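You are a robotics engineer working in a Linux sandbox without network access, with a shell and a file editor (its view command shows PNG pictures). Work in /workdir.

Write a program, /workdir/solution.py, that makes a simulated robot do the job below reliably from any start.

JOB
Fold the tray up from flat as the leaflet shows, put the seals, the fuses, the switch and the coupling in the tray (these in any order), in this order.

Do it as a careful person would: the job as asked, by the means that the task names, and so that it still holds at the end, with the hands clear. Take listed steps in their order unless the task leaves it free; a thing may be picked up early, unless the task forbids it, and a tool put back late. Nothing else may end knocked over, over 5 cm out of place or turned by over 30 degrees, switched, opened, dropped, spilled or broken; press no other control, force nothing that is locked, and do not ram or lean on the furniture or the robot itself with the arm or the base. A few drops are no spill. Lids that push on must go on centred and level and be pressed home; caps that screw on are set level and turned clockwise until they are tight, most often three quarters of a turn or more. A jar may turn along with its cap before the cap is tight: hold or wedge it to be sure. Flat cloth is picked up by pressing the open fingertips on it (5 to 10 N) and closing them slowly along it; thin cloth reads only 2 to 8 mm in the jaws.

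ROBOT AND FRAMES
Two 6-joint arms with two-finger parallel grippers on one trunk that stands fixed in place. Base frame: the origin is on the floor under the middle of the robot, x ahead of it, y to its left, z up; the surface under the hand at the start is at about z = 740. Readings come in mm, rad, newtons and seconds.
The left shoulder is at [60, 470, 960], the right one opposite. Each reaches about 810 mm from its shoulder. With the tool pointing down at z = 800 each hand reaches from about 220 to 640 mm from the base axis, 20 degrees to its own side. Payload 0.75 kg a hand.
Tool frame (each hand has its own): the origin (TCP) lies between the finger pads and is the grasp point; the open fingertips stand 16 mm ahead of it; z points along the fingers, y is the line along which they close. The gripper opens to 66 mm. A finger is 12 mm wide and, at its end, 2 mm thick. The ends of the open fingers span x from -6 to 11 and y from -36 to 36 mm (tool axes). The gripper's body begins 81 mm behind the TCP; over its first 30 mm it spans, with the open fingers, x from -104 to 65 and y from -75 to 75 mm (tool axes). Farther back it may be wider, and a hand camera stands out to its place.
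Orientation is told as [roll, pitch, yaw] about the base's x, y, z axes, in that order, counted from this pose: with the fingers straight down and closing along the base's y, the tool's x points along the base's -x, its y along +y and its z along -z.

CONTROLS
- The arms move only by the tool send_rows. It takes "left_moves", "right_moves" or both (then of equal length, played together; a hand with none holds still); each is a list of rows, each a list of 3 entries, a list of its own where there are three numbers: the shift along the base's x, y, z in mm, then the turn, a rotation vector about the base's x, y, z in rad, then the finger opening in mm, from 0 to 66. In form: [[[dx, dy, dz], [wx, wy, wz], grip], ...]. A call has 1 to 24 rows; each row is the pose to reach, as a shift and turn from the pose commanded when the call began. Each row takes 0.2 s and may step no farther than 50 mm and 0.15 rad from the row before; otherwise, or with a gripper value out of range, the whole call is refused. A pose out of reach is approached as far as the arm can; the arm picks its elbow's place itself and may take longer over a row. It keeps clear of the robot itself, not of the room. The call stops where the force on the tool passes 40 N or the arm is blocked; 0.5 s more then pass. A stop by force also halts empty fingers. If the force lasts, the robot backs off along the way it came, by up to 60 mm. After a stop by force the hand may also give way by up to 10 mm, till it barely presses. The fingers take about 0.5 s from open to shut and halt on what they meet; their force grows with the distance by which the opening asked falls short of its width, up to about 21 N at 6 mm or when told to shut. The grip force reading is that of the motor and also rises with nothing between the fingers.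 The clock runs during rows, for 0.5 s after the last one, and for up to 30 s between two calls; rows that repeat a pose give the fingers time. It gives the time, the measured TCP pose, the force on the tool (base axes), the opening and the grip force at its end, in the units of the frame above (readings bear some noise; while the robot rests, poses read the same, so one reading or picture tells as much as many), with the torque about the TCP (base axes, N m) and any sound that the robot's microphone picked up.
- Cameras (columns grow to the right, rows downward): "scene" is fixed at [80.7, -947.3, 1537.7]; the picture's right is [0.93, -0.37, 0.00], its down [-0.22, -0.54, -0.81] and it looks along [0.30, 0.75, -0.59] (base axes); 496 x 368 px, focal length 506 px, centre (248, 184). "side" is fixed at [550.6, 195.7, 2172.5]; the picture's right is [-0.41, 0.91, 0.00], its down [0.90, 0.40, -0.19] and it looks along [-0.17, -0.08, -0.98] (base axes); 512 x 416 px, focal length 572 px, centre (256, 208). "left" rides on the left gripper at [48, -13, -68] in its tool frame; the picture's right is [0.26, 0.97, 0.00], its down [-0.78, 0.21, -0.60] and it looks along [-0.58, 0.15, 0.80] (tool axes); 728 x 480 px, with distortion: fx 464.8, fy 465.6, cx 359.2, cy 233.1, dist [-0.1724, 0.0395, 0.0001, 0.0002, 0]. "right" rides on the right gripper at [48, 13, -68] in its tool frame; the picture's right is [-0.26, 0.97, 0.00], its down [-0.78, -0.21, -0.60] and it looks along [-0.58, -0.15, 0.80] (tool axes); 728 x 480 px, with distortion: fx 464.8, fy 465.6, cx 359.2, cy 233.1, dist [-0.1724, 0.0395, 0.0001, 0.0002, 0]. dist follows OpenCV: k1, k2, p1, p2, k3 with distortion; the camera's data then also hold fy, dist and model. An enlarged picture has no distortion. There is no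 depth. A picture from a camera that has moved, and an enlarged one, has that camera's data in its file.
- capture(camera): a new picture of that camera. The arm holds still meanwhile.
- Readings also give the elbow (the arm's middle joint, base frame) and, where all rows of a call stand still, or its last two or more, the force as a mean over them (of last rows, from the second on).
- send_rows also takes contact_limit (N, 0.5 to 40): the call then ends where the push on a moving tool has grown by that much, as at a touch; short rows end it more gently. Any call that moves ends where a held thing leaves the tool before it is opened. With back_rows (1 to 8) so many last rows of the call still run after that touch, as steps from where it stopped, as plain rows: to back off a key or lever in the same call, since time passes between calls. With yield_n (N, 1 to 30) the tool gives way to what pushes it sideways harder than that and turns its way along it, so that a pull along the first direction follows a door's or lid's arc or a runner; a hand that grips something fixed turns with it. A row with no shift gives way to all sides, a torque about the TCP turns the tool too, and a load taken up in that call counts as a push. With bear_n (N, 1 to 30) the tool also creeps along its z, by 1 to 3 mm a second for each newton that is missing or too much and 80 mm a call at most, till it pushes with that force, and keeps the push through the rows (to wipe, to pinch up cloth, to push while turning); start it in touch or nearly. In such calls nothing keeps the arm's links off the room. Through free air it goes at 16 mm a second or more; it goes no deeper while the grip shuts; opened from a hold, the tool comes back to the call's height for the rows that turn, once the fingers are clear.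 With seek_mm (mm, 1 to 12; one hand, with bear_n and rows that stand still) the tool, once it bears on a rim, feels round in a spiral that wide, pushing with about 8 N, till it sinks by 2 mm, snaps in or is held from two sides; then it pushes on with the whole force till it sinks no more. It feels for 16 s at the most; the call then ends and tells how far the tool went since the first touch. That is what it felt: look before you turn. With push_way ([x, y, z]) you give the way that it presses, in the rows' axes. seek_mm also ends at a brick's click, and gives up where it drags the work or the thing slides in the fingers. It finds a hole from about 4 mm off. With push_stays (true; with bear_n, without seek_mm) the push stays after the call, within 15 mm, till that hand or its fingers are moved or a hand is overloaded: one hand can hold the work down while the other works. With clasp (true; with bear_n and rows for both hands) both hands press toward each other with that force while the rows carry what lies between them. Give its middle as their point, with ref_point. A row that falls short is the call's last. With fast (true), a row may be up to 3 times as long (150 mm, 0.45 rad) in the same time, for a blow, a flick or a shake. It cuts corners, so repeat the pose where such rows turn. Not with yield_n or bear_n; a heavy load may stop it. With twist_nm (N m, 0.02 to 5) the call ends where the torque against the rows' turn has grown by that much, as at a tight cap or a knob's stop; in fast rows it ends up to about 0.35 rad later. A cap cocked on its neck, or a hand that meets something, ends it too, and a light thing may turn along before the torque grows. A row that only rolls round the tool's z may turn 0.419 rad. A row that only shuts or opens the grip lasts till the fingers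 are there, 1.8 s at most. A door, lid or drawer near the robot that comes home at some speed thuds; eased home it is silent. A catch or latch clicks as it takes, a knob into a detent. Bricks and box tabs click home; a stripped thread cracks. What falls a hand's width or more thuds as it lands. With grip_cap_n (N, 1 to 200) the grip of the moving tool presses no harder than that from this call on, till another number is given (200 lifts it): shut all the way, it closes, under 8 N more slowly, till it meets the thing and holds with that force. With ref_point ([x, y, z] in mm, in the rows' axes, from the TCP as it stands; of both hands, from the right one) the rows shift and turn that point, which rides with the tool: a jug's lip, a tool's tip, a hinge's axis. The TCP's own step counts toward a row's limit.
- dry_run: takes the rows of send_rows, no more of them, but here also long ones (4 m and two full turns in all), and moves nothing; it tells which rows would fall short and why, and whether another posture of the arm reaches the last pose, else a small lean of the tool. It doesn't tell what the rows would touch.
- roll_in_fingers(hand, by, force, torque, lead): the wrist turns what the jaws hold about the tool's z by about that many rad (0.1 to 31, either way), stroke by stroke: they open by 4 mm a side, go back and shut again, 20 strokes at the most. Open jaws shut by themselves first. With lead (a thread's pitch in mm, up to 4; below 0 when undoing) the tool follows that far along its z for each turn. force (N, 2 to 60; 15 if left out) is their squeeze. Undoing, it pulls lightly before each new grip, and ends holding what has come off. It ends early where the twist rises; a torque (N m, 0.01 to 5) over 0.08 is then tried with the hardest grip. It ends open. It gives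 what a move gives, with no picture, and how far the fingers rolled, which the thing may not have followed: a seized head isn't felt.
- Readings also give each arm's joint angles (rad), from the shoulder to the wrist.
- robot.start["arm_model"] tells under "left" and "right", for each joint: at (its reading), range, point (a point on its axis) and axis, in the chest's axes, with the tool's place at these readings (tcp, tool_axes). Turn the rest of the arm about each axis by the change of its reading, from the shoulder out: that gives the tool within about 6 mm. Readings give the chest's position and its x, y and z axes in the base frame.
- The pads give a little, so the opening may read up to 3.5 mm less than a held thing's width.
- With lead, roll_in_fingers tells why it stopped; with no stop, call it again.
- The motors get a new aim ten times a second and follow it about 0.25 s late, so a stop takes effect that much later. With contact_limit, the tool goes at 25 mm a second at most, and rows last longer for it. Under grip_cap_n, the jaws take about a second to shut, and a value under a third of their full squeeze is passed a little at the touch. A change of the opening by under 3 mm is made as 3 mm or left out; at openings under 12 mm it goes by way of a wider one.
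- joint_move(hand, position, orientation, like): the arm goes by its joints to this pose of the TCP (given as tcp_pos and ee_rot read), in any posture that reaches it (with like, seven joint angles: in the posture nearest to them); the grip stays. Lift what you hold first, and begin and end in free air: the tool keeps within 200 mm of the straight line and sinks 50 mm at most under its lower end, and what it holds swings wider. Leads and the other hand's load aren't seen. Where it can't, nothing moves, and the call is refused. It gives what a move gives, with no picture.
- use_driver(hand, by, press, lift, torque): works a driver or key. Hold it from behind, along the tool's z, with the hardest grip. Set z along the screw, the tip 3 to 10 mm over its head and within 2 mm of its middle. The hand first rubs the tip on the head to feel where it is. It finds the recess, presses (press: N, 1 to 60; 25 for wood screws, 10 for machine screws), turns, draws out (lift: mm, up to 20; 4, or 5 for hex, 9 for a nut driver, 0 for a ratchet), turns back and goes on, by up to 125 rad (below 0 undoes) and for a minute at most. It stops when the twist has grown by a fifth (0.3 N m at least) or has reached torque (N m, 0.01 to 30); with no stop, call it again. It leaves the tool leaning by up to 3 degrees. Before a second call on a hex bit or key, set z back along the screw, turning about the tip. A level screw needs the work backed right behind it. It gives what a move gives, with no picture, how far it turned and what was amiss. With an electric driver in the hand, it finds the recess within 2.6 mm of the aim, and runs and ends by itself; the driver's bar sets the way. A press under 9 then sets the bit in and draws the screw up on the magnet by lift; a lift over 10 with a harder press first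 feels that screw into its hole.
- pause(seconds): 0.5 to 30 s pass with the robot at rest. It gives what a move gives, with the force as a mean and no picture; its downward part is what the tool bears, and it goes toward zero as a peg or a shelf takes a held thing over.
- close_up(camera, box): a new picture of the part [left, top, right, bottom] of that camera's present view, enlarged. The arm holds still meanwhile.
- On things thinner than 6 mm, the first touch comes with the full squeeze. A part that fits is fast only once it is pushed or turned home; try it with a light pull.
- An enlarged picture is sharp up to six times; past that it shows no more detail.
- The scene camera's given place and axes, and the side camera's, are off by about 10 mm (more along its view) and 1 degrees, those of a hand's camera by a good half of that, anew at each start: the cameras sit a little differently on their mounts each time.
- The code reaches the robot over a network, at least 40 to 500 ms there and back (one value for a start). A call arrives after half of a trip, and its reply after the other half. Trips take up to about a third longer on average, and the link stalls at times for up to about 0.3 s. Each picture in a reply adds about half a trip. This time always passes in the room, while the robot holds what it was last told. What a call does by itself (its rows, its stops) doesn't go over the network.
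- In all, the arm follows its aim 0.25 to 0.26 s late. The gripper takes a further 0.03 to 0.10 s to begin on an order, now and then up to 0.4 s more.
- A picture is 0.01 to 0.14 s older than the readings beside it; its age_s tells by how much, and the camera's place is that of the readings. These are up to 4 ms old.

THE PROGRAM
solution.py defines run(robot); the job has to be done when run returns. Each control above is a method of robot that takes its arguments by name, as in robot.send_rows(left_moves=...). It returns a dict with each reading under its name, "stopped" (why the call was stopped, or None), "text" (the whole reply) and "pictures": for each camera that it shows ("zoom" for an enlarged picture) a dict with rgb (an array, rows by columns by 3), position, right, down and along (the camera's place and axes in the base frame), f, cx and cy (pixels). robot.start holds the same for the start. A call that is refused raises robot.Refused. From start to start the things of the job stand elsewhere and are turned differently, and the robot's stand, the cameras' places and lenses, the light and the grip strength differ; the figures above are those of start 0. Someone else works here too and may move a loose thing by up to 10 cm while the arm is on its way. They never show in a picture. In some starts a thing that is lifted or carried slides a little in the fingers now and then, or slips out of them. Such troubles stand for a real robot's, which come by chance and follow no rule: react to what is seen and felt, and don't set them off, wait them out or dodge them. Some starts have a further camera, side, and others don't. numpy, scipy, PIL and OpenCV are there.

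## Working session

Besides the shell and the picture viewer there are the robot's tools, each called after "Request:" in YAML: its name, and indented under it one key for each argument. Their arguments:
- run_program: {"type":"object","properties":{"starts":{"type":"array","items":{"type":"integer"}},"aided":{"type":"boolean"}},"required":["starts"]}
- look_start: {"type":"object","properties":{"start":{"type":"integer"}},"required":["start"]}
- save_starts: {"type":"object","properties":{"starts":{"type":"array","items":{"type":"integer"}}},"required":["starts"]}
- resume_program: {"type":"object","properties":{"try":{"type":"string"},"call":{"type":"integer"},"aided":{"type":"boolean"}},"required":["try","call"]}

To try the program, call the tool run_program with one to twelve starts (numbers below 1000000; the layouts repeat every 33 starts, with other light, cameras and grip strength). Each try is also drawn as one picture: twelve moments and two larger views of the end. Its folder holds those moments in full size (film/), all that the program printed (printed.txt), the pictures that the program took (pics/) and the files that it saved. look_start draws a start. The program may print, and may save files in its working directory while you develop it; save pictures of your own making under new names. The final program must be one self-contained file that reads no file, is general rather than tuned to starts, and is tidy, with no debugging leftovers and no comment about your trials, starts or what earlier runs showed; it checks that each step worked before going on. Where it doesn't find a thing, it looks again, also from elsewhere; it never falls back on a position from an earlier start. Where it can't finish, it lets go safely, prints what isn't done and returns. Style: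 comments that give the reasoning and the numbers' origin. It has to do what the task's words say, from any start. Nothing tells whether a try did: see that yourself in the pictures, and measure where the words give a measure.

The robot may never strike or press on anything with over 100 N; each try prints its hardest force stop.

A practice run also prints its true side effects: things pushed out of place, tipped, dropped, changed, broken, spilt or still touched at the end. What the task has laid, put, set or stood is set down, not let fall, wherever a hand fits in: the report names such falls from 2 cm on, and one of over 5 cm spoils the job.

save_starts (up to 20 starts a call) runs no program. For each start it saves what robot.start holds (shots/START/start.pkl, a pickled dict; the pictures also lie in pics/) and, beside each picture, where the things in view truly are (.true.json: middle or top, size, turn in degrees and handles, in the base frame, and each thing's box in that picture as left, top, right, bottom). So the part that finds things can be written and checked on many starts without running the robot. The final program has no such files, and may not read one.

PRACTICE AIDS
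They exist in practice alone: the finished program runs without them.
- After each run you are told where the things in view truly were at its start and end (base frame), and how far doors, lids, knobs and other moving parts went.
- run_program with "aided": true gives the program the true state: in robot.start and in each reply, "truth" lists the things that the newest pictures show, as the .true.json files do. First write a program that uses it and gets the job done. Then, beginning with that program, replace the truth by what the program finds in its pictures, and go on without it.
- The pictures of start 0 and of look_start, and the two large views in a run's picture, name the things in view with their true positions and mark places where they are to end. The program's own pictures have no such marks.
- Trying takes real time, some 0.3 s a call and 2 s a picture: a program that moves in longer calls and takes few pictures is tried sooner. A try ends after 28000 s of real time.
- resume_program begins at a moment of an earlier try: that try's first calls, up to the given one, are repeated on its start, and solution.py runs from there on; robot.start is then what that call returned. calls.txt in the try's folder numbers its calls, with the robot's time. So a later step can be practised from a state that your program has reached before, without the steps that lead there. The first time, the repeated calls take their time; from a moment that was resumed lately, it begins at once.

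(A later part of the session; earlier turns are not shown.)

```bash
cd /workdir && cat src/60_fold.py
```

```text
# ---------------------------------------------------------------- folding strokes

YIELD = 15.0  # degrees up to which a crease springs all the way back


def kept(bend):
    """The angle that a crease keeps after it was bent this far."""
    return 0.62 * (bend - YIELD)


class Stroke:
    """One way for one hand to do a step: its key poses (the first in free air), the card's points at each of
    them, whether the fingers are meant to touch that card, and a cost (in mm of clearance) for being second best."""
    card, touches, cost = (), True, 0.0


def lowest_corner(R):
    """The tool x of that corner of a fingertip (which spans x = -1 to 9) that is lowest."""
    return 4 - 5 * np.clip(R[2, 0] * 20, -1, 1)


class Hold(Stroke):
    """The shut fingers pin a flat panel to the bench, leaning out of the other hand's way."""

    PRESS = 18.0  # N; with the joints' friction on top, much more trips the robot's 40 N stop
    touches = False

    def __init__(self, arm, tray, spot, lean, spin, card):
        R = tray.hand((0, -arm.side * np.sin(lean), -np.cos(lean)), (0, arm.side, 0)) @ rot_z(spin)
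        self.arm, self.pose = arm, Pose(tray.at(*spot, CARD), R, 0, (lowest_corner(R), 0, 0))
        self.keys, self.card = [self.pose.but(85 * UP), self.pose.but(push=-self.PRESS * UP)], [(), card]
        self.cost = 10 * lean + abs(spin) + abs(spot[1]) / 6 * (abs(spot[1]) < HALF_LENGTH)

    def press(self, rig):
        rig.travel(self.arm, self.keys[0])
        rig.move({self.arm: self.pose.but(7 * UP)}, 15)
        rig.move({self.arm: [self.pose, self.keys[1]]}, 3)

    def lift(self, rig):
        rig.move({self.arm: [self.pose, self.pose.but(6 * UP)]}, 3)
        rig.move({self.arm: self.keys[0]})


def holds(arm, tray, spots, card):
    return [Hold(arm, tray, spot, lean, spin, card)
            for spot in spots for lean in (0.2, 0.4, 0.55, 0.7) for spin in (0, np.pi / 2, -np.pi / 2, np.pi)]


class StartEar(Stroke):
    """The flat blank offers only its 3 mm edge. One finger presses next to an ear's crease, the other
    squeezes the ear's end, and the hand rolls about the first: friction takes the ear along."""

    PRESS, SQUEEZE = 17.0, 5.0  # N; the ear needs 0.7 N, and a harder squeeze pops the soft pad off the edge
    LEVEL, ROLL = -2.2, 32.0    # degrees; the first puts the outer fingertip just over the bench
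    WIDTH = 62.5

    def __init__(self, arm, tray, side, lean, flip):
        self.arm, self.ear = arm, ("ear", side, arm.side)
        self.spot, self.axis = tray.at(88 * side, EAR_CREASE * arm.side, CARD), tray.way(arm.side, 0, 0)
        # The hand leans, if it must, along the crease toward its shoulder.
        back = self.axis * np.sign(self.axis @ (arm.shoulder - self.spot))
        self.R = tool_axes(-np.cos(lean) * UP - np.sin(lean) * back, flip * back)
        self.outer = np.sign(self.R[:, 1] @ tray.way(0, arm.side, 0))
        self.keys = [self.pose(self.LEVEL).but(80 * UP)] + [self.pose(a, self.PRESS) for a in np.linspace(self.LEVEL, self.ROLL, 4)]
        self.cost = 20 * abs(lean)

    def pose(self, roll, press=0.0, gap=66, span=66):
        return Pose(self.spot, turn(self.axis * rad(roll)) @ self.R, gap,
                    (lowest_corner(self.R), -self.outer * span / 2, 0), -press * UP)

    def work(self, rig):
        arm, roll = self.arm, self.LEVEL
        rig.travel(arm, self.keys[0])
        rig.move({arm: self.pose(roll).but(8 * UP)})
        rig.settle(arm, 1.0, axes=(0, 1))
        rig.move({arm: [self.pose(roll), self.keys[1]]}, 3)
        rig.move({arm: [self.pose(roll, self.PRESS, 0, self.WIDTH)] * 6}, grip_cap_n=self.SQUEEZE)
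        while roll < self.ROLL and arm.gap > self.WIDTH - 14:
            roll = min(roll + 12, self.ROLL)
            rig.move({arm: self.pose(roll, self.PRESS, 0, self.WIDTH)}, 6)
        # Open and roll back before rising, or the outer finger hooks the ear.
        rig.move({arm: [self.pose(roll, 0, 0, arm.gap), self.pose(roll, 0, 66, arm.gap).but(3 * UP)]}, 8)
        rig.move({arm: [self.pose(roll).but(3 * UP), self.pose(self.LEVEL).but(5 * UP)]}, 12)
        rig.move({arm: self.keys[0]})


def ear_starts(arm, tray, side):
    return [StartEar(arm, tray, side, lean, flip) for lean in (0, 0.15, -0.15, 0.3, -0.3, 0.45) for flip in (1, -1)]


def dragging(tray, goal):
    """The motion, as a turn and a shift for t from 0 to 1, that slides the tray to another place."""
    def motion(t):
        now = Frame(*tray.numbers + np.clip(1.5 * t - 0.25, 0, 1) * (goal.numbers - tray.numbers))
        R = now.R @ tray.R.T
        return R, now.origin - R @ tray.origin + min(14, 84 * t, 2 + 84 * (1 - t)) * UP
    return motion


def tipping(tray, panel, angle):
    """The motion that tips the tray about a panel's crease while that panel lies still."""
    _, crease, out = CREASES[panel]

    def motion(t):
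        R = turn(tray.way(np.cross(UP, out)) * rad(angle * t))
        return R, tray.at(crease) - R @ tray.at(crease)
    return motion


class Grip(Stroke):
    """The jaws take hold of the card and move the tray."""

    def __init__(self, arm, pose, width, squeeze, motion, card, entry=None):
        self.arm, self.pose, self.width, self.squeeze, self.motion = arm, pose, width, squeeze, motion
        self.entry = entry or pose
        self.keys = [self.entry.but(70 * UP)] + [self.moved(t, pose.gap) for t in np.linspace(0, 1, 4)]
        self.card = [()] + [card @ R.T + shift for R, shift in map(motion, np.linspace(0, 1, 4))]

    def moved(self, t, gap=0):
        R, shift = self.motion(t)
        return Pose(R @ self.pose.point + shift, R @ self.pose.R, gap, self.pose.at)

    def holds(self):
        return self.width - 4 < self.arm.gap < self.width + 4

    def take(self, rig):
        arm = self.arm
        rig.travel(arm, self.keys[0])
        rig.move({arm: self.entry.but(20 * UP)})
        rig.settle(arm, 1.0)
        rig.move({arm: self.entry}, 4)
        rig.settle(arm, 1.0)
        rig.move({arm: [self.pose] + [self.moved(0)] * 4}, 6, grip_cap_n=5)
        rig.move({arm: [self.moved(0)] * 2}, grip_cap_n=self.squeeze)
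        return self.holds()

    def carry(self, rig, start, end):
        rig.move({self.arm: [self.moved(t) for t in np.linspace(start, end, 13)[1:]]}, 10)

    def let_go(self, rig):
        open_ = self.arm.goal.but(gap=self.pose.gap)
        rig.move({self.arm: [open_] * 3})
        rig.move({self.arm: open_.but(70 * UP)}, 15)


def gripping(arm, tray, lean, flip):
    """Tool axes for jaws that close across the tray, leaning toward their own end of it."""
    return tray.hand((0, -arm.side * np.sin(lean), -np.cos(lean)), (0, flip * arm.side, 0))


def ear_grips(arm, tray, side, motion):
    """A started ear stands clear of the end wall beside it, so the jaws can take it by its two side edges."""
    grips, card = [], tray.card_points()
    for lean, flip in itertools.product((0, 0.15, 0.3, -0.15), (1, -1)):
        R = gripping(arm, tray, lean, flip)
        pose = Pose(tray.at(92.5 * side, (130 + 15 * lean) * arm.side, CARD + 1), R, 62, (lowest_corner(R), 0, 0))
        grips.append(Grip(arm, pose, 45, 11, motion, card))
        grips[-1].cost = 20 * abs(lean)
    return grips


def wall_grips(arm, tray, side, motion):
    grips, card = [], tray.card_points()
    for y, lean, flip in itertools.product((45, 80), (0.1, 0.3, 0.5, 0.7), (1, -1)):
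        pose = Pose(tray.on(("wall", side), side * (WALL_EDGE - 9), y * arm.side, CARD / 2), gripping(arm, tray, lean, flip), 30, (4, 0, -8))
        grips.append(Grip(arm, pose, 2, 15, motion, card))
        grips[-1].cost = 10 * lean + y / 20
    return grips


def tipped_points(tray, panel, motion):
    """Points on the rims of all that rises while this panel is pinned."""
    def rises(name):
        return name is None or name != panel and rises(CREASES[name][0])
    rims = np.vstack([tray.on(name, RIMS[name]) for name in SHAPES if rises(name)])
    points = np.vstack([rims @ R.T + shift for R, shift in map(motion, (0, 0.5, 1))])
    return points[points[:, 2] > TABLE + 8]


def drag(rig, grip):
    if grip.take(rig):
        grip.carry(rig, 0, 1)
    say('    dragged', grip.arm.gap, grip.arm.where(grip.pose.at) - grip.arm.goal.point)
    grip.let_go(rig)


def tip_up(rig, grip, hold):
    """A crease is too stiff to be bent by friction on a flat panel's edge. So one hand pins the panel and
    the other tips the rest of the tray up: that gives the crease a set, and the panel stands off the bench."""
    if grip.take(rig):
        say('    took', grip.arm.gap)
        hold.press(rig)
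        grip.carry(rig, 0, 1)
        say('    tipped', grip.arm.gap, peek(rig, hold.arm, (0, 0, 728, 480)))
        grip.carry(rig, 1, 0.4)
        hold.lift(rig)
        grip.carry(rig, 0.4, 0)
    grip.let_go(rig)


class PushWall(Stroke):
    """One open finger, slanted like a ramp, takes a long wall round its crease."""

    RAMP, GAP, DEPTH = 0.2, 50.0, 11.0
    FORCE, PRELOAD = 4.0, 3.0  # N: what bends the crease, and the push toward it that keeps the edge on the ramp

    def __init__(self, arm, tray, side, y, lean, flip, bend):
        self.arm, self.tray, self.side, self.y, self.bend = arm, tray, side, y, bend
        self.wall = "wall", side
        self.start = deg(tray.folds[self.wall])
        self.R = turn(tray.way(0, side * self.RAMP, 0)) @ gripping(arm, tray, lean, flip)
        self.finger = vec(lowest_corner(self.R), np.sign(self.R[:, 1] @ tray.way(side, 0, 0)) * self.GAP / 2, 0)
        angles = np.linspace(self.start, bend, 4)
        self.keys = [self.pose(self.start, 9).but(75 * UP)] + [self.pose(a) for a in angles]
        self.card = [()] + [tray.card_points([{self.wall: a}]) for a in angles]
        self.cost = 10 * lean + abs(y) / 12

    def pose(self, angle, off=0.0):
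        tray = self.tray.folded({self.wall: angle})
        R = tray.panel(self.wall)[0]
        load = 0 if off else np.clip((angle - self.start) / YIELD, 0, 1)
        push = load * (self.FORCE * R[:, 2] - self.PRELOAD * np.clip((70 - angle) / 30, 0, 1) * self.side * R[:, 0])
        if angle < 90 - deg(self.RAMP):
            # The wall's edge rides on the finger's face, above the tip,
            depth = min(self.DEPTH + 8 * load * np.clip((75 - angle) / 25, 0, 1), (WALL_EDGE - HALF_WIDTH) * np.sin(rad(angle)) - 2)
            return Pose(tray.on(self.wall, self.side * (WALL_EDGE + off), self.y, 0), self.R, self.GAP, self.finger - depth * UP, push)
        # and later the tip bears on the wall's back.
        return Pose(tray.on(self.wall, self.side * (WALL_EDGE - self.DEPTH), self.y, -off), self.R, self.GAP, self.finger, push)

    def reached(self):
        x, _, z = self.tray.local(self.arm.where(self.finger)) - (self.side * HALF_WIDTH, 0, CARD / 2)
        return deg(np.arctan2(z, self.side * x) + CARD / 2 / np.hypot(x, z))

    def work(self, rig):
        arm = self.arm
        rig.travel(arm, self.keys[0])
        rig.move({arm: self.pose(self.start, 9)}, 15)
        rig.move({arm: [self.pose(a) for a in np.arange(self.start, 50, 4)]}, 4)
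        tell(rig, arm, self.tray, 'in ' + peek(rig, arm, (0, 0, 728, 480)))
        rig.move({arm: [self.pose(a) for a in np.arange(50, self.bend - 8, 4)]}, 4)
        tell(rig, arm, self.tray, 'up')
        aim = self.bend - 8
        for _ in range(4):
            aim += np.clip(self.bend - self.reached(), 2, 12)
            rig.move({arm: self.pose(aim)}, 3)
            if self.reached() > self.bend - 1.5:
                break
        say('    reached', self.reached(), peek(rig, arm, (0, 0, 728, 480)))
        rest = kept(self.bend) - 8
        rig.move({arm: [self.pose(a, 0.1) for a in np.arange(self.bend - 10, rest, -10)] + [self.pose(rest, 12)]}, 10)
        rig.move({arm: arm.goal.but(60 * UP)})


def wall_pushes(arm, tray, side, bend):
    return [PushWall(arm, tray, side, y * arm.side, lean, flip, bend)
            for y in (45, 70, 92) for lean in (0.1, 0.3, 0.5) for flip in (1, -1)]


def ear_turns(arm, tray, side, bend):
    """Pushed from behind, an ear tilts its wall inward and digs into the end wall; so the jaws take it by its
    faces and turn with it. They hold it 48 mm out, where the inner finger still fits beside the wall at the end.
    Where the wrist can't roll that far, the open jaws come down already turned by `lead` degrees."""
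    ear, spot = ("ear", side, arm.side), (side * 98, arm.side * 153, CARD / 2)
    grips = []
    for lead, flip in itertools.product((0, 20, 35), (1, -1)):
        start = deg(tray.folds[ear]) + lead
        R0, shift0 = tray.folded({ear: start}).panel(ear)

        def motion(t, start=start, R0=R0, shift0=shift0):
            R, shift = tray.folded({ear: start + t * (bend - start)}).panel(ear)
            return R @ R0.T, shift - R @ R0.T @ shift0 + min(1.5, 6 * t) * UP
        R = tool_axes(-side * R0[:, 0], flip * R0[:, 1])
        grips.append(Grip(arm, Pose(R0 @ spot + shift0, R, 36, (4, 0, 0)), 2, 8, motion, np.zeros((0, 3)),
                          Pose(tray.on(ear, spot), R, 36, (4, 0, 0))))
        grips[-1].cost, grips[-1].rest = lead / 5, (kept(bend) - start) / (bend - start)
    return grips


def turn_ear(rig, grip, hold):
    hold.press(rig)
    if grip.take(rig):
        grip.carry(rig, 0, 0.5)
        tell(rig, grip.arm, rig.tray, 'half ' + peek(rig, grip.arm, (0, 0, 728, 480)))
        grip.carry(rig, 0.5, 1)
        tell(rig, grip.arm, rig.tray, 'ear ' + peek(rig, grip.arm, (0, 0, 728, 480)))
        grip.carry(rig, 1, grip.rest)
    grip.let_go(rig)
    hold.lift(rig)


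class RollEnd(Stroke):
    """The shut fingers scoop an end flap up and push its inner wall over the ears. The jaws open on the way, so
    that one finger backs the outer wall while the other takes the inner wall down, and close to click it home."""

    WIDE = 47.0  # the opening at which both fingers first touch
    LOW = 13.0   # the tabs scrape over the floor at the end, and jam unless they are pushed from this low

    def __init__(self, arm, tray, lean, tilt, flip):
        self.arm, self.tray, self.lean, self.tilt, self.flip = arm, tray, lean, tilt, flip
        self.keys = [self.entry().but(80 * UP), self.entry()] + [self.pose(a) for a in (10, 60, 100, 150, 210, 270)]
        self.cost = 20 * abs(tilt) + 20 * (0.75 - lean)

    def hand(self, lean):
        return turn(self.tray.way(0, self.tilt, 0)) @ self.tray.hand((0, -self.arm.side * np.sin(lean), -np.cos(lean)), (self.flip, 0, 0))

    def entry(self):
        return Pose(self.tray.at(0, (INNER_EDGE + 14) * self.arm.side, 8), self.hand(self.lean), 0, (4, 0, 0))

    def pose(self, slope):
        """The pose at which the inner wall has turned this far from flat: 270 degrees is home."""
        end = self.arm.side
        outer = min(0.88 * slope, 90)  # till it stands, the outer wall leaves the other two creases an eighth of the bend
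        curl = slope - outer
        top = np.clip(curl - 13, curl / 2, 99)  # the top crease gives first, till the top lies on the ears
        tray = self.tray.folded({("outer", end): outer, ("top", end): top, ("inner", end): curl - top})
        point = tray.on(("inner", end), 0, (INNER_CREASE + np.interp(curl, (60, 150), (33, 43))) * end, 0)
        if curl > 150:
            point[2] = TABLE + self.LOW + abs(curl - 160) / 8
        lean = np.interp(curl, (60, 90, 110, 125), (self.lean, 0.38, 0.1, 0))
        across = HALF_LENGTH + 1 - end * self.tray.local(point)[1]
        gap = across / np.cos(lean) if curl > 60 else np.interp(slope, (55, 85), (0, self.WIDE))
        R = self.hand(lean)
        # It takes 1 N to raise the outer wall and 3 N to curl the rest; once both fingers touch, they balance.
        push = tray.panel(("inner", end))[0][:, 2] * np.interp(slope, (15, 40, 95, 115, 150, 180), (0, 1, 1, 3, 3, 0))
        return Pose(point, R, gap, (4, -np.sign(R[:, 1] @ self.tray.way(0, end, 0)) * gap / 2, 0), push)

    def work(self, rig):
        arm = self.arm
        rig.travel(arm, self.keys[0])
        rig.move({arm: [self.entry(), self.pose(5)]}, 12)
        rig.move({arm: [self.pose(s) for s in range(10, 136, 5)]}, 12, grip_cap_n=200)
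        home = Pose(self.pose(270).tip, self.hand(0))
        try:
            # In one call: between two, the robot would take the closing fold for a thing that slips out.
            rig.move({arm: [self.pose(s) for s in range(144, 271, 7)] + [home] * 3}, 30)
        except Slipped:
            pass
        tell(rig, arm, self.tray, 'shut ' + peek(rig, arm, (0, 0, 728, 480)))
        rig.move({arm: [home.but(-5 * UP)] * 2}, 2)
        tell(rig, arm, self.tray, 'down ' + peek(rig, arm, (0, 0, 728, 480)))
        rig.move({arm: [arm.goal.but(gap=26)] * 2})
        tell(rig, arm, self.tray, 'open ' + peek(rig, arm, (0, 0, 728, 480)))
        rig.move({arm: arm.goal.but(80 * UP)}, 15)


def end_rolls(arm, tray):
    return [RollEnd(arm, tray, lean, tilt, flip) for lean in (0.75, 0.6) for tilt in (0, -0.2, 0.2) for flip in (1, -1)]
```

```bash
cd /workdir && cat src/40_vision.py src/dev.py sk.py e.py b.sh mock.py last.sh; cat solution.py
```

```text
# ---------------------------------------------------------------- pictures

class View:
    """A picture with its camera. A hand camera's place follows from the arm's calibration."""

    def __init__(self, picture, rig, camera):
        self.data, self.rgb, self.camera = picture, picture["rgb"], camera
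        self.place = vec(*picture["position"])
        self.axes = Rotation.from_matrix(np.column_stack([picture[k] for k in ("right", "down", "along")])).as_matrix()
        self.arm = next((arm for arm in rig.arms if arm.name == camera), None)
        if self.arm:
            self.q = self.arm.q
            p, R = self.arm.forward(self.q)
            self.mount = R.T @ (self.place - p) - TIP * UP, R.T @ self.axes
            self.place, self.axes = self.pose_with(self.arm.errors)

    def pose_with(self, errors):
        tip, R = self.arm.true_tool(self.q, errors)
        return tip + R @ (self.mount[0] + errors[6:9]), R @ turn(errors[9:12]) @ self.mount[1]

    def pixels(self, points, place=None, axes=None):
        """Pixels of points in the base frame (far off the picture for those behind the camera)."""
        d = self.data
        c = (points - (self.place if place is None else place)) @ (self.axes if axes is None else axes)
        depth = np.maximum(c[..., 2], 1e-3)
        x, y = c[..., 0] / depth, c[..., 1] / depth
        if "dist" in d:
            k, r = d["dist"], np.minimum(x * x + y * y, 1.6)
            f = 1 + k[0] * r + k[1] * r * r + k[4] * r ** 3
            x, y = x * f + 2 * k[2] * x * y + k[3] * (r + 2 * x * x), y * f + k[2] * (r + 2 * y * y) + 2 * k[3] * x * y
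        return np.stack([d["cx"] + d["f"] * x, d["cy"] + d.get("fy", d["f"]) * y], -1)

    def rays(self, pixels):
        d = self.data
        K = np.array([[d["f"], 0, d["cx"]], [0, d.get("fy", d["f"]), d["cy"]], [0, 0, 1]])
        xy = cv2.undistortPoints(np.asarray(pixels, float).reshape(-1, 1, 2), K, vec(*d.get("dist", [0] * 5)))[:, 0]
        return np.c_[xy, np.ones(len(xy))] @ self.axes.T

    def on_plane(self, pixels, z):
        rays = self.rays(pixels)
        return self.place + rays * ((z - self.place[2]) / rays[:, 2:])


# ---------------------------------------------------------------- the blank

OUTLINE = [(119.3, 0), (119.3, 105.5), (117.3, 105.5), (114.8, 142.3), (101.6, 167.4), (73.5, 167.4), (69.8, 163.5),
           (68, 162), (64, 162), (61, 219), (48, 219), (46, 222), (24, 222), (22, 219), (0, 219)]
SLOT = [(21.1, 99.7), (21.1, 104.4), (48.7, 104.4), (48.7, 99.7)]


def blank_edges():
    """Points on the flat blank's top edges: place, outward normal, and whether it is a fine cut."""
    lines = [(OUTLINE[i], OUTLINE[i + 1], 0) for i in (0, 2, 3, 4, 8, 9, 13)]
    lines += [(SLOT[i], SLOT[(i + 1) % 4], 1) for i in range(4)]
    lines += [((69.8, 160), (69.8, 108), 1), ((68, 116), (68, 160), 1)]
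    rows = []
    for mirror in ((1, 1), (1, -1), (-1, 1), (-1, -1)):
        for a, b, fine in lines:
            a, d = vec(*a), vec(*b) - a
            n = max(1, int(norm(d) / 3))
            rows += [[*(a + d * (i + 0.5) / n) * mirror, CARD, *unit([d[1], -d[0]]) * mirror, 0, fine] for i in range(n)]
    rows = np.array(rows)
    return rows[:, :3], rows[:, 3:6], rows[:, 6] > 0


EDGE_POINTS, EDGE_NORMALS, EDGE_FINE = blank_edges()


class Sighting:
    """Edges of the blank found in one picture: model points, the pixels they lie at, and the normals there."""

    def __init__(self, view):
        self.view = view
        rgb = view.rgb.astype(np.float32)
        # Red less blue is high on the card's face, and low on the bench and on the card's dark cut edges.
        self.brown = cv2.GaussianBlur(rgb[..., 0] - rgb[..., 2], (0, 0), 0.7)
        self.level = np.percentile(self.brown, 97)
        light = rgb.max(-1)
        dark = (light < 0.42 * np.percentile(light, 80)) & (self.brown < 0.3 * self.level)
        self.hidden = cv2.dilate(cv2.morphologyEx(dark.astype(np.uint8), cv2.MORPH_OPEN, np.ones((15, 15))), np.ones((11, 11)))

    def search(self, tray, place, axes, reach):
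        use = ~EDGE_FINE if reach > 10 else np.ones(len(EDGE_FINE), bool)
        points, normals = EDGE_POINTS[use], EDGE_NORMALS[use]
        uv, beside, out = (self.view.pixels(tray.at(points + d), place, axes) for d in (0, np.cross(UP, normals), normals))
        h, w = self.brown.shape
        ok = (uv > 4).all(1) & (uv < (w - 4, h - 4)).all(1)
        points, uv, n, out = points[ok], uv[ok], (beside - uv)[ok, ::-1] * (1, -1), (out - uv)[ok]
        n *= (np.sign((n * out).sum(1)) / norm(n, axis=1))[:, None]
        s = np.arange(-reach - 1, reach + 1.01, 0.5)
        line = uv[:, None] + s[:, None] * n[:, None] - 0.5
        profile = map_coordinates(self.brown, [line[..., 1], line[..., 0]], order=1, mode="nearest")
        fall, s = profile[:, :-4] - profile[:, 4:], s[2:-2]
        i, r = np.clip(fall.argmax(1), 1, len(s) - 2), np.arange(len(uv))
        a, b, c = fall[r, i - 1], fall[r, i], fall[r, i + 1]
        found = uv + (s[i] + 0.5 * np.clip((a - c) / np.minimum(a - 2 * b + c, -1e-6) / 2, -1, 1))[:, None] * n
        cell = np.clip(found.astype(int), 0, (w - 1, h - 1))
        ok = (b > 0.18 * self.level) & (self.hidden[cell[:, 1], cell[:, 0]] == 0)
        self.points, self.found, self.normals = points[ok], found[ok], n[ok]

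    def misses(self, tray, place, axes):
        return ((self.view.pixels(tray.at(self.points), place, axes) - self.found) * self.normals).sum(1)

    def fit_camera(self, tray, reaches=(40, 25, 12, 6, 3, 2)):
        """Find the camera's pose against the blank. Returns whether the outline fits."""
        place, axes = self.view.place, self.view.axes
        x = np.zeros(6)
        for reach in reaches:
            self.search(tray, place + x[:3], turn(x[3:]) @ axes, reach)
            if len(self.points) < 25:
                return False
            prior = max(1, reach / 4) / vec(20, 20, 20, 0.08, 0.08, 0.08)
            fit = least_squares(lambda x: np.r_[self.misses(tray, place + x[:3], turn(x[3:]) @ axes), x * prior], x,
                                loss="cauchy", f_scale=max(0.4, reach / 6), x_scale=[1, 1, 1, 0.005, 0.005, 0.005])
            x = fit.x
        # The camera's pose in the tray's frame, and a weight that tells how well each part of it is known.
        self.place, self.axes = tray.local(place + x[:3]), tray.R.T @ turn(x[3:]) @ axes
        J = fit.jac[:-6] @ np.kron(np.eye(2), tray.R)
        floor = np.diag(vec(0.3, 0.3, 0.3, 0.0015, 0.0015, 0.0015) ** 2)
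        self.weight = np.linalg.cholesky(np.linalg.inv(np.linalg.inv(J.T @ J + np.diag(prior ** 2) / 100) + floor)).T
        self.miss = np.median(abs(fit.fun[:-6]))
        return self.miss < 0.45

    def pose_miss(self, tray, errors):
        place, axes = self.view.pose_with(errors)
        return self.weight @ np.r_[tray.local(place) - self.place, rotvec(tray.R.T @ axes @ self.axes.T)]


# What the task says of the errors: joints some degrees, camera mounts about 6 mm and 0.6 degrees.
ERROR_SIZES = vec(0.02, 0.01, 0.01, 0.05, 0.03, 0.03, 6, 6, 6, 0.012, 0.012, 0.012, 1.5, 1.5, 1.5, 0.003, 0.003, 0.003)


def calibrate(rig, sightings, tray):
    """Fit both arms' errors and the blank's place to hand-camera sightings of the blank at rest."""
    def misses(x):
        errors = dict(zip(rig.arms, x[3:].reshape(2, 18) * ERROR_SIZES))
        frame = Frame(*tray.numbers + x[:3] * (10, 10, 0.05))
        return np.concatenate([s.pose_miss(frame, errors[s.view.arm]) for s in sightings] + [x[:3] / 3, x[3:]])
    fit = least_squares(misses, np.r_[0, 0, 0, rig.left.errors / ERROR_SIZES, rig.right.errors / ERROR_SIZES],
                        loss="soft_l1", f_scale=2)
    rig.left.errors, rig.right.errors = fit.x[3:].reshape(2, 18) * ERROR_SIZES
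    return Frame(*tray.numbers + fit.x[:3] * (10, 10, 0.05)), np.sqrt(np.mean(fit.fun[:6 * len(sightings)] ** 2))


import pickle
np.set_printoptions(precision=1,suppress=True,linewidth=170)
LOG=open('log.txt','w')
def say(*a): print(*a,file=LOG,flush=True)
TRUTH={}
def truth_of(r):
    for t in r.get('truth',[]) or []: TRUTH[t['name']]=t
def true_tray():
    t=TRUTH; c=t['tray']['centre']; return Frame(c[0],c[1],wrap(rad(t['tray']['yaw']+90),np.pi))
def zoom(rig,c,P,half):
    v=View(START[c],rig,c); u,w=v.pixels(P); k=half*v.data['f']/((P-v.place)@v.axes[:,2]); H,W=v.rgb.shape[:2]
    r=rig.robot.close_up(camera=c,box=[int(x) for x in(max(0,u-k*W/H),max(0,w-k),min(W,u+k*W/H),min(H,w+k))]); truth_of(r); return r
def angles(rig,tray,tag='',cam='side',half=220,P=(0,0,20)):
    old=dict(TRUTH); r=zoom(rig,cam,tray.at(*P),half); t={x['name']:x for x in r['truth']}
    tt=TRUTH['tray']; say('   ##',tag,'t%.0f'%rig.reply['t'],tt['centre'],tt['yaw'],tt.get('tilt'),' '.join('%s=%.1f'%(''.join(w[0] for w in n.split()[1:]),v['now']) for n,v in sorted(t.items()) if 'now' in v and abs(v['now'])>.4))
def tell(rig,arm,tray,tag=''):
    g=arm.goal; say('  ',tag,arm.name[0],'at',tray.local(arm.where(g.at)),'want',tray.local(g.point),'F',tray.R.T@arm.force,'gap',arm.gap,rig.reply['stopped'] or '',[l for l in rig.reply['text'].split('\n') if 'sound' in l or 'click' in l] or '')
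def leaning(az,tilt,roll=0):
    "fingers lean by tilt toward azimuth az; hand camera underneath/behind at roll 0"
    return rot_z(az)@rot_y(-tilt)@FINGERS_DOWN@rot_z(roll)
def boot(robot):
    global START
    robot=Counter(robot,0); START=robot.start['pictures']; truth_of(robot.start); rig=Rig(robot); tray=true_tray()
    for arm in rig.arms: rig.jump(arm,Pose((310,330*arm.side,930),leaning(-.5*arm.side,0),66))
    S=[]
    for arm in rig.arms:
        s=arm.side
        for az,tilt,roll,h in((1.0,.1,.6,150),(1.5,.45,0,110),(.3,.3,-.8,130),(1.0,.5,0,90),(1.2,0,-.4,120)):
            R=leaning(-az*s,tilt,roll*s); d=R@vec(-.3,0,.95); p=tray.at(0,s*110,0)+d*h/d[2]; p[0]=max(p[0],290)
            rig.move({arm:Pose(p,R,66)},30); sg=Sighting(rig.look(arm.name)); ok=sg.fit_camera(tray)
            if ok: S.append(sg)
            else: say('no fit')
        rig.move({arm:Pose((310,330*s,900),leaning(-.5*s,0),66)},30)
    tray,rms=calibrate(rig,S,tray); say('cal',tray.numbers*(1,1,57.3),rms,true_tray().numbers*(1,1,57.3))
    for arm in rig.arms: say(arm.errors/ERROR_SIZES); rig.resync(arm,arm.aim,66)
    return rig,tray

class Counter:
    def __init__(s,r,n): s.r=r; s.n=n; s.start=r.start; s.Refused=r.Refused
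    def __getattr__(s,k):
        f=getattr(s.r,k)
        def g(**kw):
            s.n+=1; r=f(**kw); truth_of(r)
            if r.get('stopped'): say('   !! STOP call',s.n,k,r['stopped'])
            for l in r['text'].split('\n'):
                if 'sound' in l.lower() or 'click' in l or 'short' in l or 'heard' in l: say('   !! call',s.n,l[:200])
            return r
        return g
def ckpt(name,rig,tray,**more):
    rig.read(rig.robot.pause(seconds=0.5))
    arms=[{k:(v.__dict__ if isinstance(v,Pose) else v) for k,v in a.__dict__.items()} for a in rig.arms]
    st={c:{k:(v if k!='rgb' else np.zeros(v.shape[:2]+(0,))) for k,v in p.items()} for c,p in START.items()}
    pickle.dump(dict(arms=arms,tray=tray.numbers,START=st,TRUTH=TRUTH,n=rig.robot.n,more=more),open(name+'.ck','wb')); say('CKPT',name,'call',rig.robot.n)
def resume(robot):
    global START
    import base64
    d=pickle.loads(base64.b64decode(CK)); rig=Rig(Counter(robot,d['n'])); START=d['START']; TRUTH.update(d['TRUTH'])
    for a,s in zip(rig.arms,d['arms']):
        a.__dict__.update(s); g=Pose((0,0,0),np.eye(3)); g.__dict__.update(s['goal']); a.goal=g
    rig.read(robot.start); rig.more=d['more']
    return rig,Frame(*d['tray'])
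def felt(arm):
    "force that the hand puts on things, from how far the joints lie behind their aims"
    q=arm.q; lo,hi=arm.slack(q); tau=(arm.aim-q-(lo+hi)/2)*STIFFNESS; w=1/((hi-lo)/2*STIFFNESS)
    pts=np.array([p+R@(arm.goal.at+TIP*UP) for p,R in map(arm.forward,q+np.vstack([np.zeros(6),1e-5*np.eye(6)]))]); J=(pts[1:]-pts[0])/1e-5
    return np.linalg.lstsq(J*w[:,None],tau*w,rcond=None)[0]
def tell(rig,arm,tray,tag=''):
    g=arm.goal; say('  ',tag,arm.name[0],'at',tray.local(arm.where(g.at)),'want',tray.local(g.point),'felt',tray.R.T@felt(arm),'F',tray.R.T@arm.force,'gap',arm.gap,rig.reply['stopped'] or '',[l for l in rig.reply['text'].split('\n') if 'sound' in l or 'click' in l] or '')
def relocate(rig,tray,arms=None):
    S=[]
    for arm in arms or rig.arms:
        s=arm.side; R=leaning(-1.3*s,.35,0); d=R@vec(-.3,0,.95); p=tray.at(0,s*100,0)+d*120/d[2]
        rig.move({arm:Pose(p,R,66)},30); sg=Sighting(rig.look(arm.name))
        if sg.fit_camera(tray): S.append(sg)
        else: say('no fit')
        rig.move({arm:arm.goal.but((0,s*100,0))},30)
    f=least_squares(lambda x:np.concatenate([s.pose_miss(Frame(*x),s.view.arm.errors) for s in S]),tray.numbers,x_scale=[1,1,.01])
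    say('relocated',f.x*(1,1,57.3),np.sqrt(np.mean(f.fun**2))); return Frame(*f.x)

def handzoom(rig,arm,P,half):
    "close-up by a hand camera round the point P"
    pic=dict(START[arm.name]); p,R=arm.forward(arm.q); v=rig.look(arm.name); u,w=v.pixels(P); k=half*v.data['f']/((P-v.place)@v.axes[:,2])
    r=rig.robot.close_up(camera=arm.name,box=[int(x) for x in(max(0,u-k*1.5),max(0,w-k),min(728,u+k*1.5),min(480,w+k))]); return r
def true_folds(tray):
    f={}
    for s,a in((1,'back'),(-1,'front')):
        f['wall',s]=TRUTH.get(f'tray {a} wall',{}).get('now',0)
        for e,b in((1,'left'),(-1,'right')):
            f['ear',s,e]=TRUTH.get(f'tray {b} {a} ear',{}).get('now',0)
            for k,n in(('outer','outer wall'),('top','wall top'),('inner','inner wall')): f[k,e]=TRUTH.get(f'tray {b} {n}',{}).get('now',0)
    return tray.folded(f)
def clr(rig,arm,poses,tag=''):
    o=[a for a in rig.arms if a is not arm][0]; ob=arm_balls(o,o.goal_q,o.goal.gap); m=[]
    for p in poses:
        q=arm.joints_for(p)
        if q is None: say('UNREACHABLE',tag,p.tip); continue
        b=arm_balls(arm,q,p.gap); c,r=b
        m.append([ball_gap(b,ob),(c[6:,2]-r[6:]).min()-TABLE,(np.hypot(np.maximum(c[:,0]-182,0),np.maximum(c[:,2]-835,0))-r).min(),norm(c[15]-arm.shoulder)*-1,q[4]*100])
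    say('   clr',tag,'other/table/deck/reach/q4',np.min(m,0))

def show(tag,choice,tray):
    sc,st=choice; say('plan',tag,'%.1f'%sc,*['%s %s at %s z %s x %s;'%(type(s).__name__,s.arm.name[0],tray.local(s.keys[1].point).round(),(tray.R.T@s.keys[1].R[:,2]*10).round(),(tray.R.T@s.keys[1].R[:,0]).round()) for s in st or []]); return st
class Track:
    "tray from truth, in the arms' gauge"
    def __init__(s,rig,tray): s.rig=rig; s.off=tray.numbers-true_tray().numbers
    def __call__(s,tag=''):
        away={a:rest_pose(a) for a in s.rig.arms if not a.goal.push.any() and a.goal.point[2]<900}
        for a,p in away.items(): s.rig.travel(a,p)
        t=true_tray(); angles(s.rig,t,tag,'side',250); return true_folds(Frame(*true_tray().numbers+s.off))
def tips(p,tray):
    a=p.arm; f=lambda s:tray.local(a.where((lowest_corner(p.R),s*p.outer*a.gap/2,0)))
    return 'gap %.1f in %s out %s felt %s'%(a.gap,f(-1),f(1),tray.R.T@felt(a))
def peek(rig,arm,box=(200,100,500,300)):
    r=rig.robot.close_up(camera=arm.name,box=list(box))
    return ' '.join('%s=%.1f'%(''.join(w[0] for w in v['name'].split()[1:]),v['now']) for v in sorted(r['truth'],key=lambda v:v['name']) if 'now' in v and abs(v['now'])>.3)+' @%s'%[v['centre'] for v in r['truth'] if v['name']=='tray']
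def run(robot):
    try: go(robot)
    except Failed as e: say('FAILED',e)
def go(robot):
    rig,tray=resume(robot); L,R=rig.arms; now=Track(rig,tray); now.off=rig.more['off']; M='MOCK' in globals()
    F={('wall',1):87,('wall',-1):87,('outer',1):15}; F.update({('ear',s,e):82 for s in SIGNS for e in SIGNS}); t0=tray
    def get(tag): t=now(tag); rig.tray=Frame(*(t0 if M else t).numbers).folded(F); return rig.tray
    tray=get('start')
    w,h=show('roll',rig.choose(end_rolls(L,tray),holds(R,tray,[(0,-y) for y in(10,40,60)],tray.card_points())),tray)
    h.press(rig); w.work(rig); h.lift(rig); tray=get('rolled')
    ckpt('end1',rig,tray,off=now.off)
# usage: sh b.sh [checkpoint file]  -> solution.py = src + dev + e.py
cd /workdir; cat src/[0-9]*.py src/dev.py sk.py e.py > solution.py
if [ -n "$1" ]; then echo "CK='$(base64 -w0 $1)'" >> solution.py; fi
python3 -m py_compile solution.py
"""Kinematic stand-in, only to check reach and syntax of solution.py offline. usage: mock.py [start]"""
import sys,os,runpy,pickle,base64,numpy as np,time
os.makedirs('/tmp/mk',exist_ok=True); os.chdir('/tmp/mk')
G=runpy.run_path('/workdir/solution.py'); g=G['run'].__globals__
from scipy.spatial.transform import Rotation as Rot
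class M:
    class Refused(Exception): pass
    def __init__(s):
        s.st=pickle.load(open('/workdir/shots/%s/start.pkl'%(sys.argv[1] if len(sys.argv)>1 else 28),'rb')); s.arms={h:g['Arm'](h) for h in('left','right')}; s.t=0; s.n=0
        s.P={h:(np.array(s.st[h+'_tcp_pos']),Rot.from_euler('xyz',s.st[h+'_ee_rot']).as_matrix()@g['FINGERS_DOWN']) for h in s.arms}; s.g={h:66 for h in s.arms}
        if 'CK' in g:
            d=pickle.loads(base64.b64decode(g['CK']))
            for h,a in zip(s.arms,d['arms']): s.P[h]=s.arms[h].forward(a['aim'])
        s.start=s.rep(); s.start['pictures']=s.st['pictures']
        import glob,json
        s.start['truth']=[t for f in glob.glob('/workdir/shots/%s/pics/*.true.json'%(sys.argv[1] if len(sys.argv)>1 else 28)) for t in json.load(open(f))['things']]
    def rep(s):
        r=dict(stopped=None,text='',t=s.t,truth=[]); s.n+=1
        for h,(p,R) in s.P.items():
            q=s.arms[h].inverse(p,R)
            r.update({h+'_tcp_pos':p.tolist(),h+'_ee_rot':Rot.from_matrix(R@g['FINGERS_DOWN']).as_euler('xyz').tolist(),h+'_joint angles':np.insert(q,2,0).tolist(),h+'_finger_gap':s.g[h],h+'_finger_force':0,h+'_wrist_force':[0,0,0],h+'_torque':[0,0,0]})
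        return r
    def send_rows(s,**k):
        for h in s.arms:
            rows=k.get(h+'_moves')
            if rows:
                pp,RR=np.zeros(3),np.eye(3)
                for d,w,gap in rows:
                    R=g['turn'](w)
                    assert np.linalg.norm(d-pp)<=50 and np.linalg.norm(g['rotvec'](R@RR.T))<=.15 and 0<=gap<=66,'row refused'
                    pp,RR=np.array(d),R
                s.P[h]=(s.P[h][0]+pp,RR@s.P[h][1]); s.g[h]=58 if gap==0 else gap; n=len(rows)
        s.t+=.2*n+.8; return s.rep()
    def joint_move(s,hand,position,orientation,like=None): s.P[hand]=(np.array(position),Rot.from_euler('xyz',orientation).as_matrix()@g['FINGERS_DOWN']); return s.rep()
    def dry_run(s,**k): return dict(text="fine")
    def pause(s,seconds): return s.rep()
    def capture(s,camera): r=s.rep(); r['pictures']=s.st['pictures']; return r
    def close_up(s,camera,box): r=s.rep(); r['pictures']={'zoom':s.st['pictures'][camera]}; return r
g['MOCK']=True
m=M(); G['run'](m); print('mock ok: calls',m.n,'t %.0f'%m.t)
cd /workdir; d=$(ls -d runs/*/ | tail -1); echo $d; cat $d/log.txt
import numpy as np
LOG=open('log.txt','w')
def say(*a): print(*a,file=LOG,flush=True)
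def run(robot):
    def peek(tag,cam='left',box=(0,0,728,480)):
        r=robot.close_up(camera=cam,box=list(box))
        say(tag,' '.join('%s=%.1f'%(''.join(w[0] for w in v['name'].split()[1:]),v['now']) for v in sorted(r['truth'],key=lambda v:v['name']) if 'now' in v and abs(v['now'])>.3))
    def rows(*rr):
        r=robot.send_rows(left_moves=[[[x,y,z],[0,0,0],g] for x,y,z,g in rr]); say(r['left_tcp_pos'],r['left_wrist_force'],r['stopped'],[l for l in r['text'].split('\n') if not l.startswith(('left_','right_','chest'))]); return r
    say(robot.start['left_tcp_pos'])
    rows((0,0,40,26),(0,0,80,26),(0,0,80,26),(0,-3,75,0),(0,-3,65,0),(0,-3,55,0),(0,-3,47,0)); peek('on')
    for i in range(5):
        r=rows((0,0,-3,0)); peek('press')
        if r['stopped']: break
    rows((0,0,20,0),(0,0,60,0)); robot.pause(seconds=8); peek('after')
```

```bash
cd /workdir && ls runs/046_start1 runs/046_start1/* runs/043_start1 runs/043_start1/pics | head -100; cat runs/043_start1/log.txt; cat runs/046_start1/log.txt; cat shots/1/pics/*scene.true.json | head -150
```

```text
runs/046_start1/calls.txt
runs/046_start1/film.png
runs/046_start1/log.txt
runs/046_start1/printed.txt
runs/046_start1/solution.py

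runs/043_start1:
calls.txt
end1.ck
film
film.png
log.txt
pics
printed.txt
solution.py

runs/043_start1/pics:
346_zoom.json
346_zoom.png
355_zoom.json
355_zoom.png
357_zoom.json
357_zoom.png
359_zoom.json
359_zoom.png
366_zoom.json
366_zoom.png

runs/046_start1:
calls.txt
film
film.png
log.txt
pics
printed.txt
solution.py

runs/046_start1/film:
00_660s.png
01_660s.png
02_660s.png
03_660s.png
04_660s.png
05_660s.png
06_680s.png
07_680s.png
08_680s.png
09_680s.png
10_680s.png
11_680s.png

runs/046_start1/pics:
361_zoom.json
361_zoom.png
363_zoom.json
363_zoom.png
365_zoom.json
365_zoom.png
367_zoom.json
367_zoom.png
369_zoom.json
369_zoom.png
371_zoom.json
371_zoom.png
373_zoom.json
373_zoom.png
376_zoom.json
376_zoom.png
   ## start t631 [370.0, 20.0, 741.0] -91.0 0 lbe=81.3 lfe=81.2 low=15.7 lwt=0.5 rbe=81.5 rfe=77.8
plan roll 7.8 RollEnd l at [ -0. 233.   8.] z [ 0. -7. -7.] x [-1. -0. -0.]; Hold r at [  0. -40.   3.] z [-0.  4. -9.] x [-1. -0. -0.];
   shut bw=85.9 fw=85.9 lbe=89.6 lfe=89.6 liw=110.2 low=90.0 lwt=69.9 rbe=81.4 rfe=77.8 @[[371.0, 19.0, 741.0]] l at [  7.3 103.9  23.2] want [  4.  104.6  15.5] felt [ 0.3 -0.7 -2.5] F [ 9.2 -9.1 -3.6] gap 8.4  
   down bw=85.9 fw=85.9 lbe=89.6 lfe=89.6 liw=109.7 low=90.0 lwt=70.3 rbe=81.4 rfe=77.8 @[[371.0, 19.0, 741.0]] l at [  7.4 104.1  23.4] want [  4.  104.6  10.5] felt [  3.9  -3.9 -19.9] F [-3.2  3.3 18.8] gap 8.4  
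   open bw=85.9 fw=85.9 lbe=89.6 lfe=89.6 liw=108.8 low=89.8 lwt=69.6 rbe=81.4 rfe=77.8 @[[371.0, 19.0, 741.0]] l at [  5.  106.3  11.4] want [  4.  104.6  10.5] felt [ 0.4 -0.2 -8.5] F [ 0.9 -1.7  4.6] gap 26.4  
   ## rolled t672 [371.0, 19.0, 741.0] -91.0 0 lbe=84.0 lfe=84.0 liw=63.2 low=51.3 lwt=49.3 rbe=81.4 rfe=77.8
CKPT end1 call 314
[379.3, 133.9, 767.4]
[379.3, 131.7, 814.2] [0.4, -0.9, 7.1] None ['t: 662.8', "left joints allow a turn about the tool's z of: [3.665, -2.269]"]
on bw=85.9 fw=85.9 lbe=89.6 liw=108.8 low=89.8 lwt=69.6 rbe=81.4 rfe=77.8
[379.4, 131.6, 814.0] [0.8, 0.7, 10.9] None ['t: 664.1', "left joints allow a turn about the tool's z of: [3.665, -2.269]"]
press bw=85.9 fw=85.9 lbe=89.6 liw=108.8 low=89.8 lwt=69.6 rbe=81.4 rfe=77.8
[379.3, 130.9, 813.6] [-1.4, 1.1, 18.6] None ['t: 665.5', "left joints allow a turn about the tool's z of: [3.665, -2.269]"]
press bw=85.9 fw=85.9 lbe=90.0 liw=109.6 low=90.5 lwt=68.7 rbe=81.4 rfe=77.8
[379.4, 130.9, 813.6] [-2.8, 3.5, 21.0] None ['t: 666.8', "left joints allow a turn about the tool's z of: [3.665, -2.269]"]
press bw=85.9 fw=85.9 lbe=90.1 liw=109.6 low=90.5 lwt=68.7 rbe=81.4 rfe=77.8
[379.5, 130.8, 813.6] [-5.1, 6.3, 26.3] None ['t: 668.1', "left joints allow a turn about the tool's z of: [3.665, -2.269]"]
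press bw=85.9 fw=85.9 lbe=90.1 liw=109.6 low=90.6 lwt=68.6 rbe=81.4 rfe=77.8
[379.6, 130.7, 813.6] [-3.3, 2.6, 30.4] None ['t: 669.4', "left joints allow a turn about the tool's z of: [3.665, -2.269]"]
press bw=85.9 fw=85.9 lbe=90.8 liw=109.6 low=90.6 lwt=68.6 rbe=81.4 rfe=77.8
[374.8, 136.9, 833.3] [-0.4, 1.0, -7.2] None ['t: 670.9', "left joints allow a turn about the tool's z of: [3.665, -2.269]"]
after bw=85.9 fw=85.9 lbe=89.6 liw=108.5 low=89.8 lwt=69.6 rbe=81.4 rfe=77.8
{"time_s": 0.0, "things": [{"name": "tray", "centre": [364.0, 57.0, 741.0], "size": [216.0, 133.0, 3.0], "yaw": -104.0, "tilt": 0, "foot_top_z": [740.0, 743.0], "box": [134, 197, 236, 270]}, {"name": "seals", "centre": [418.0, 363.0, 751.0], "size": [70.0, 45.0, 22.0], "yaw": 13.0, "tilt": 0, "foot_top_z": [740.0, 762.0], "box": [33, 268, 73, 304]}, {"name": "tray inside", "top": [368.0, 56.0, 743.0], "size": [172.0, 106.0], "yaw": -104.0}, {"name": "fuses", "centre": [250.0, -288.0, 750.0], "size": [55.0, 34.0, 20.0], "yaw": 38.0, "tilt": 0, "foot_top_z": [740.0, 760.0], "box": [307, 181, 331, 199]}, {"name": "switch", "centre": [518.0, 319.0, 752.0], "size": [73.0, 30.0, 24.0], "yaw": -18.0, "tilt": 0, "foot_top_z": [740.0, 764.0], "box": [45, 231, 63, 261]}, {"name": "coupling", "centre": [505.0, -98.0, 755.0], "size": [34.0, 34.0, 30.0], "yaw": 72.0, "tilt": 0, "foot_top_z": [740.0, 770.0], "box": [196, 156, 210, 173]}, {"name": "tray right outer wall", "centre": [330.0, -74.0, 741.0], "moves": "turns", "axis": [-0.97, 0.25, 0.0], "pivot": [337.0, -48.0, 741.0], "now": 0.0, "shut_open": [90.0, 0.0], "box": [216, 190, 256, 237]}, {"name": "tray right wall top", "centre": [323.0, -103.0, 741.0], "moves": "turns", "axis": [-0.97, 0.25, 0.0], "pivot": [324.0, -100.0, 741.0], "now": 0.0, "shut_open":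 [90.0, 0.0], "box": [235, 191, 258, 229]}, {"name": "tray right inner wall", "centre": [316.0, -132.0, 741.0], "handles": [[311.0, -149.0, 741.0]], "moves": "turns", "axis": [-0.97, 0.25, 0.0], "pivot": [322.0, -106.0, 741.0], "now": 0.0, "shut_open": [90.0, 0.0], "box": [237, 185, 276, 228]}, {"name": "tray right back ear", "centre": [420.0, -96.0, 741.0], "handles": [[410.0, -119.0, 741.0]], "moves": "turns", "axis": [-0.97, 0.25, 0.0], "pivot": [429.0, -68.0, 741.0], "now": 0.0, "shut_open": [90.0, 0.0], "box": [208, 180, 236, 197]}, {"name": "tray right front ear", "centre": [242.0, -51.0, 741.0], "handles": [[239.0, -76.0, 741.0]], "moves": "turns", "axis": [-0.97, 0.25, 0.0], "pivot": [247.0, -22.0, 741.0], "now": 0.0, "shut_open": [90.0, 0.0], "box": [235, 230, 264, 254]}, {"name": "tray back wall", "centre": [454.0, 34.0, 741.0], "moves": "turns", "axis": [-0.25, -0.97, 0.0], "pivot": [428.0, 40.0, 741.0], "now": 0.0, "shut_open": [90.0, 0.0], "box": [129, 183, 215, 225]}, {"name": "tray left front ear", "centre": [308.0, 210.0, 741.0], "handles": [[318.0, 233.0, 741.0]], "moves": "turns", "axis": [0.97, -0.25, 0.0], "pivot": [299.0, 181.0, 741.0], "now": 0.0, "shut_open": [90.0, 0.0], "box": [124, 271, 156, 294]}, {"name": "tray front wall", "centre": [273.0, 80.0, 741.0], "moves": "turns", "axis": [0.25, 0.97, 0.0], "pivot": [299.0, 73.0, 741.0], "now": 0.0, "shut_open": [90.0, 0.0], "box": [150, 238, 244, 289]}, {"name": "tray left wall top", "centre": [404.0, 216.0, 741.0], "moves": "turns", "axis": [0.97, -0.25, 0.0], "pivot": [404.0, 213.0, 741.0], "now": 0.0, "shut_open": [90.0, 0.0], "box": [110, 234, 125, 279]}, {"name": "tray left outer wall", "centre": [397.0, 187.0, 741.0], "moves": "turns", "axis": [0.97, -0.25, 0.0], "pivot": [390.0, 162.0, 741.0],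 "now": 0.0, "shut_open": [90.0, 0.0], "box": [112, 225, 149, 280]}]}
```

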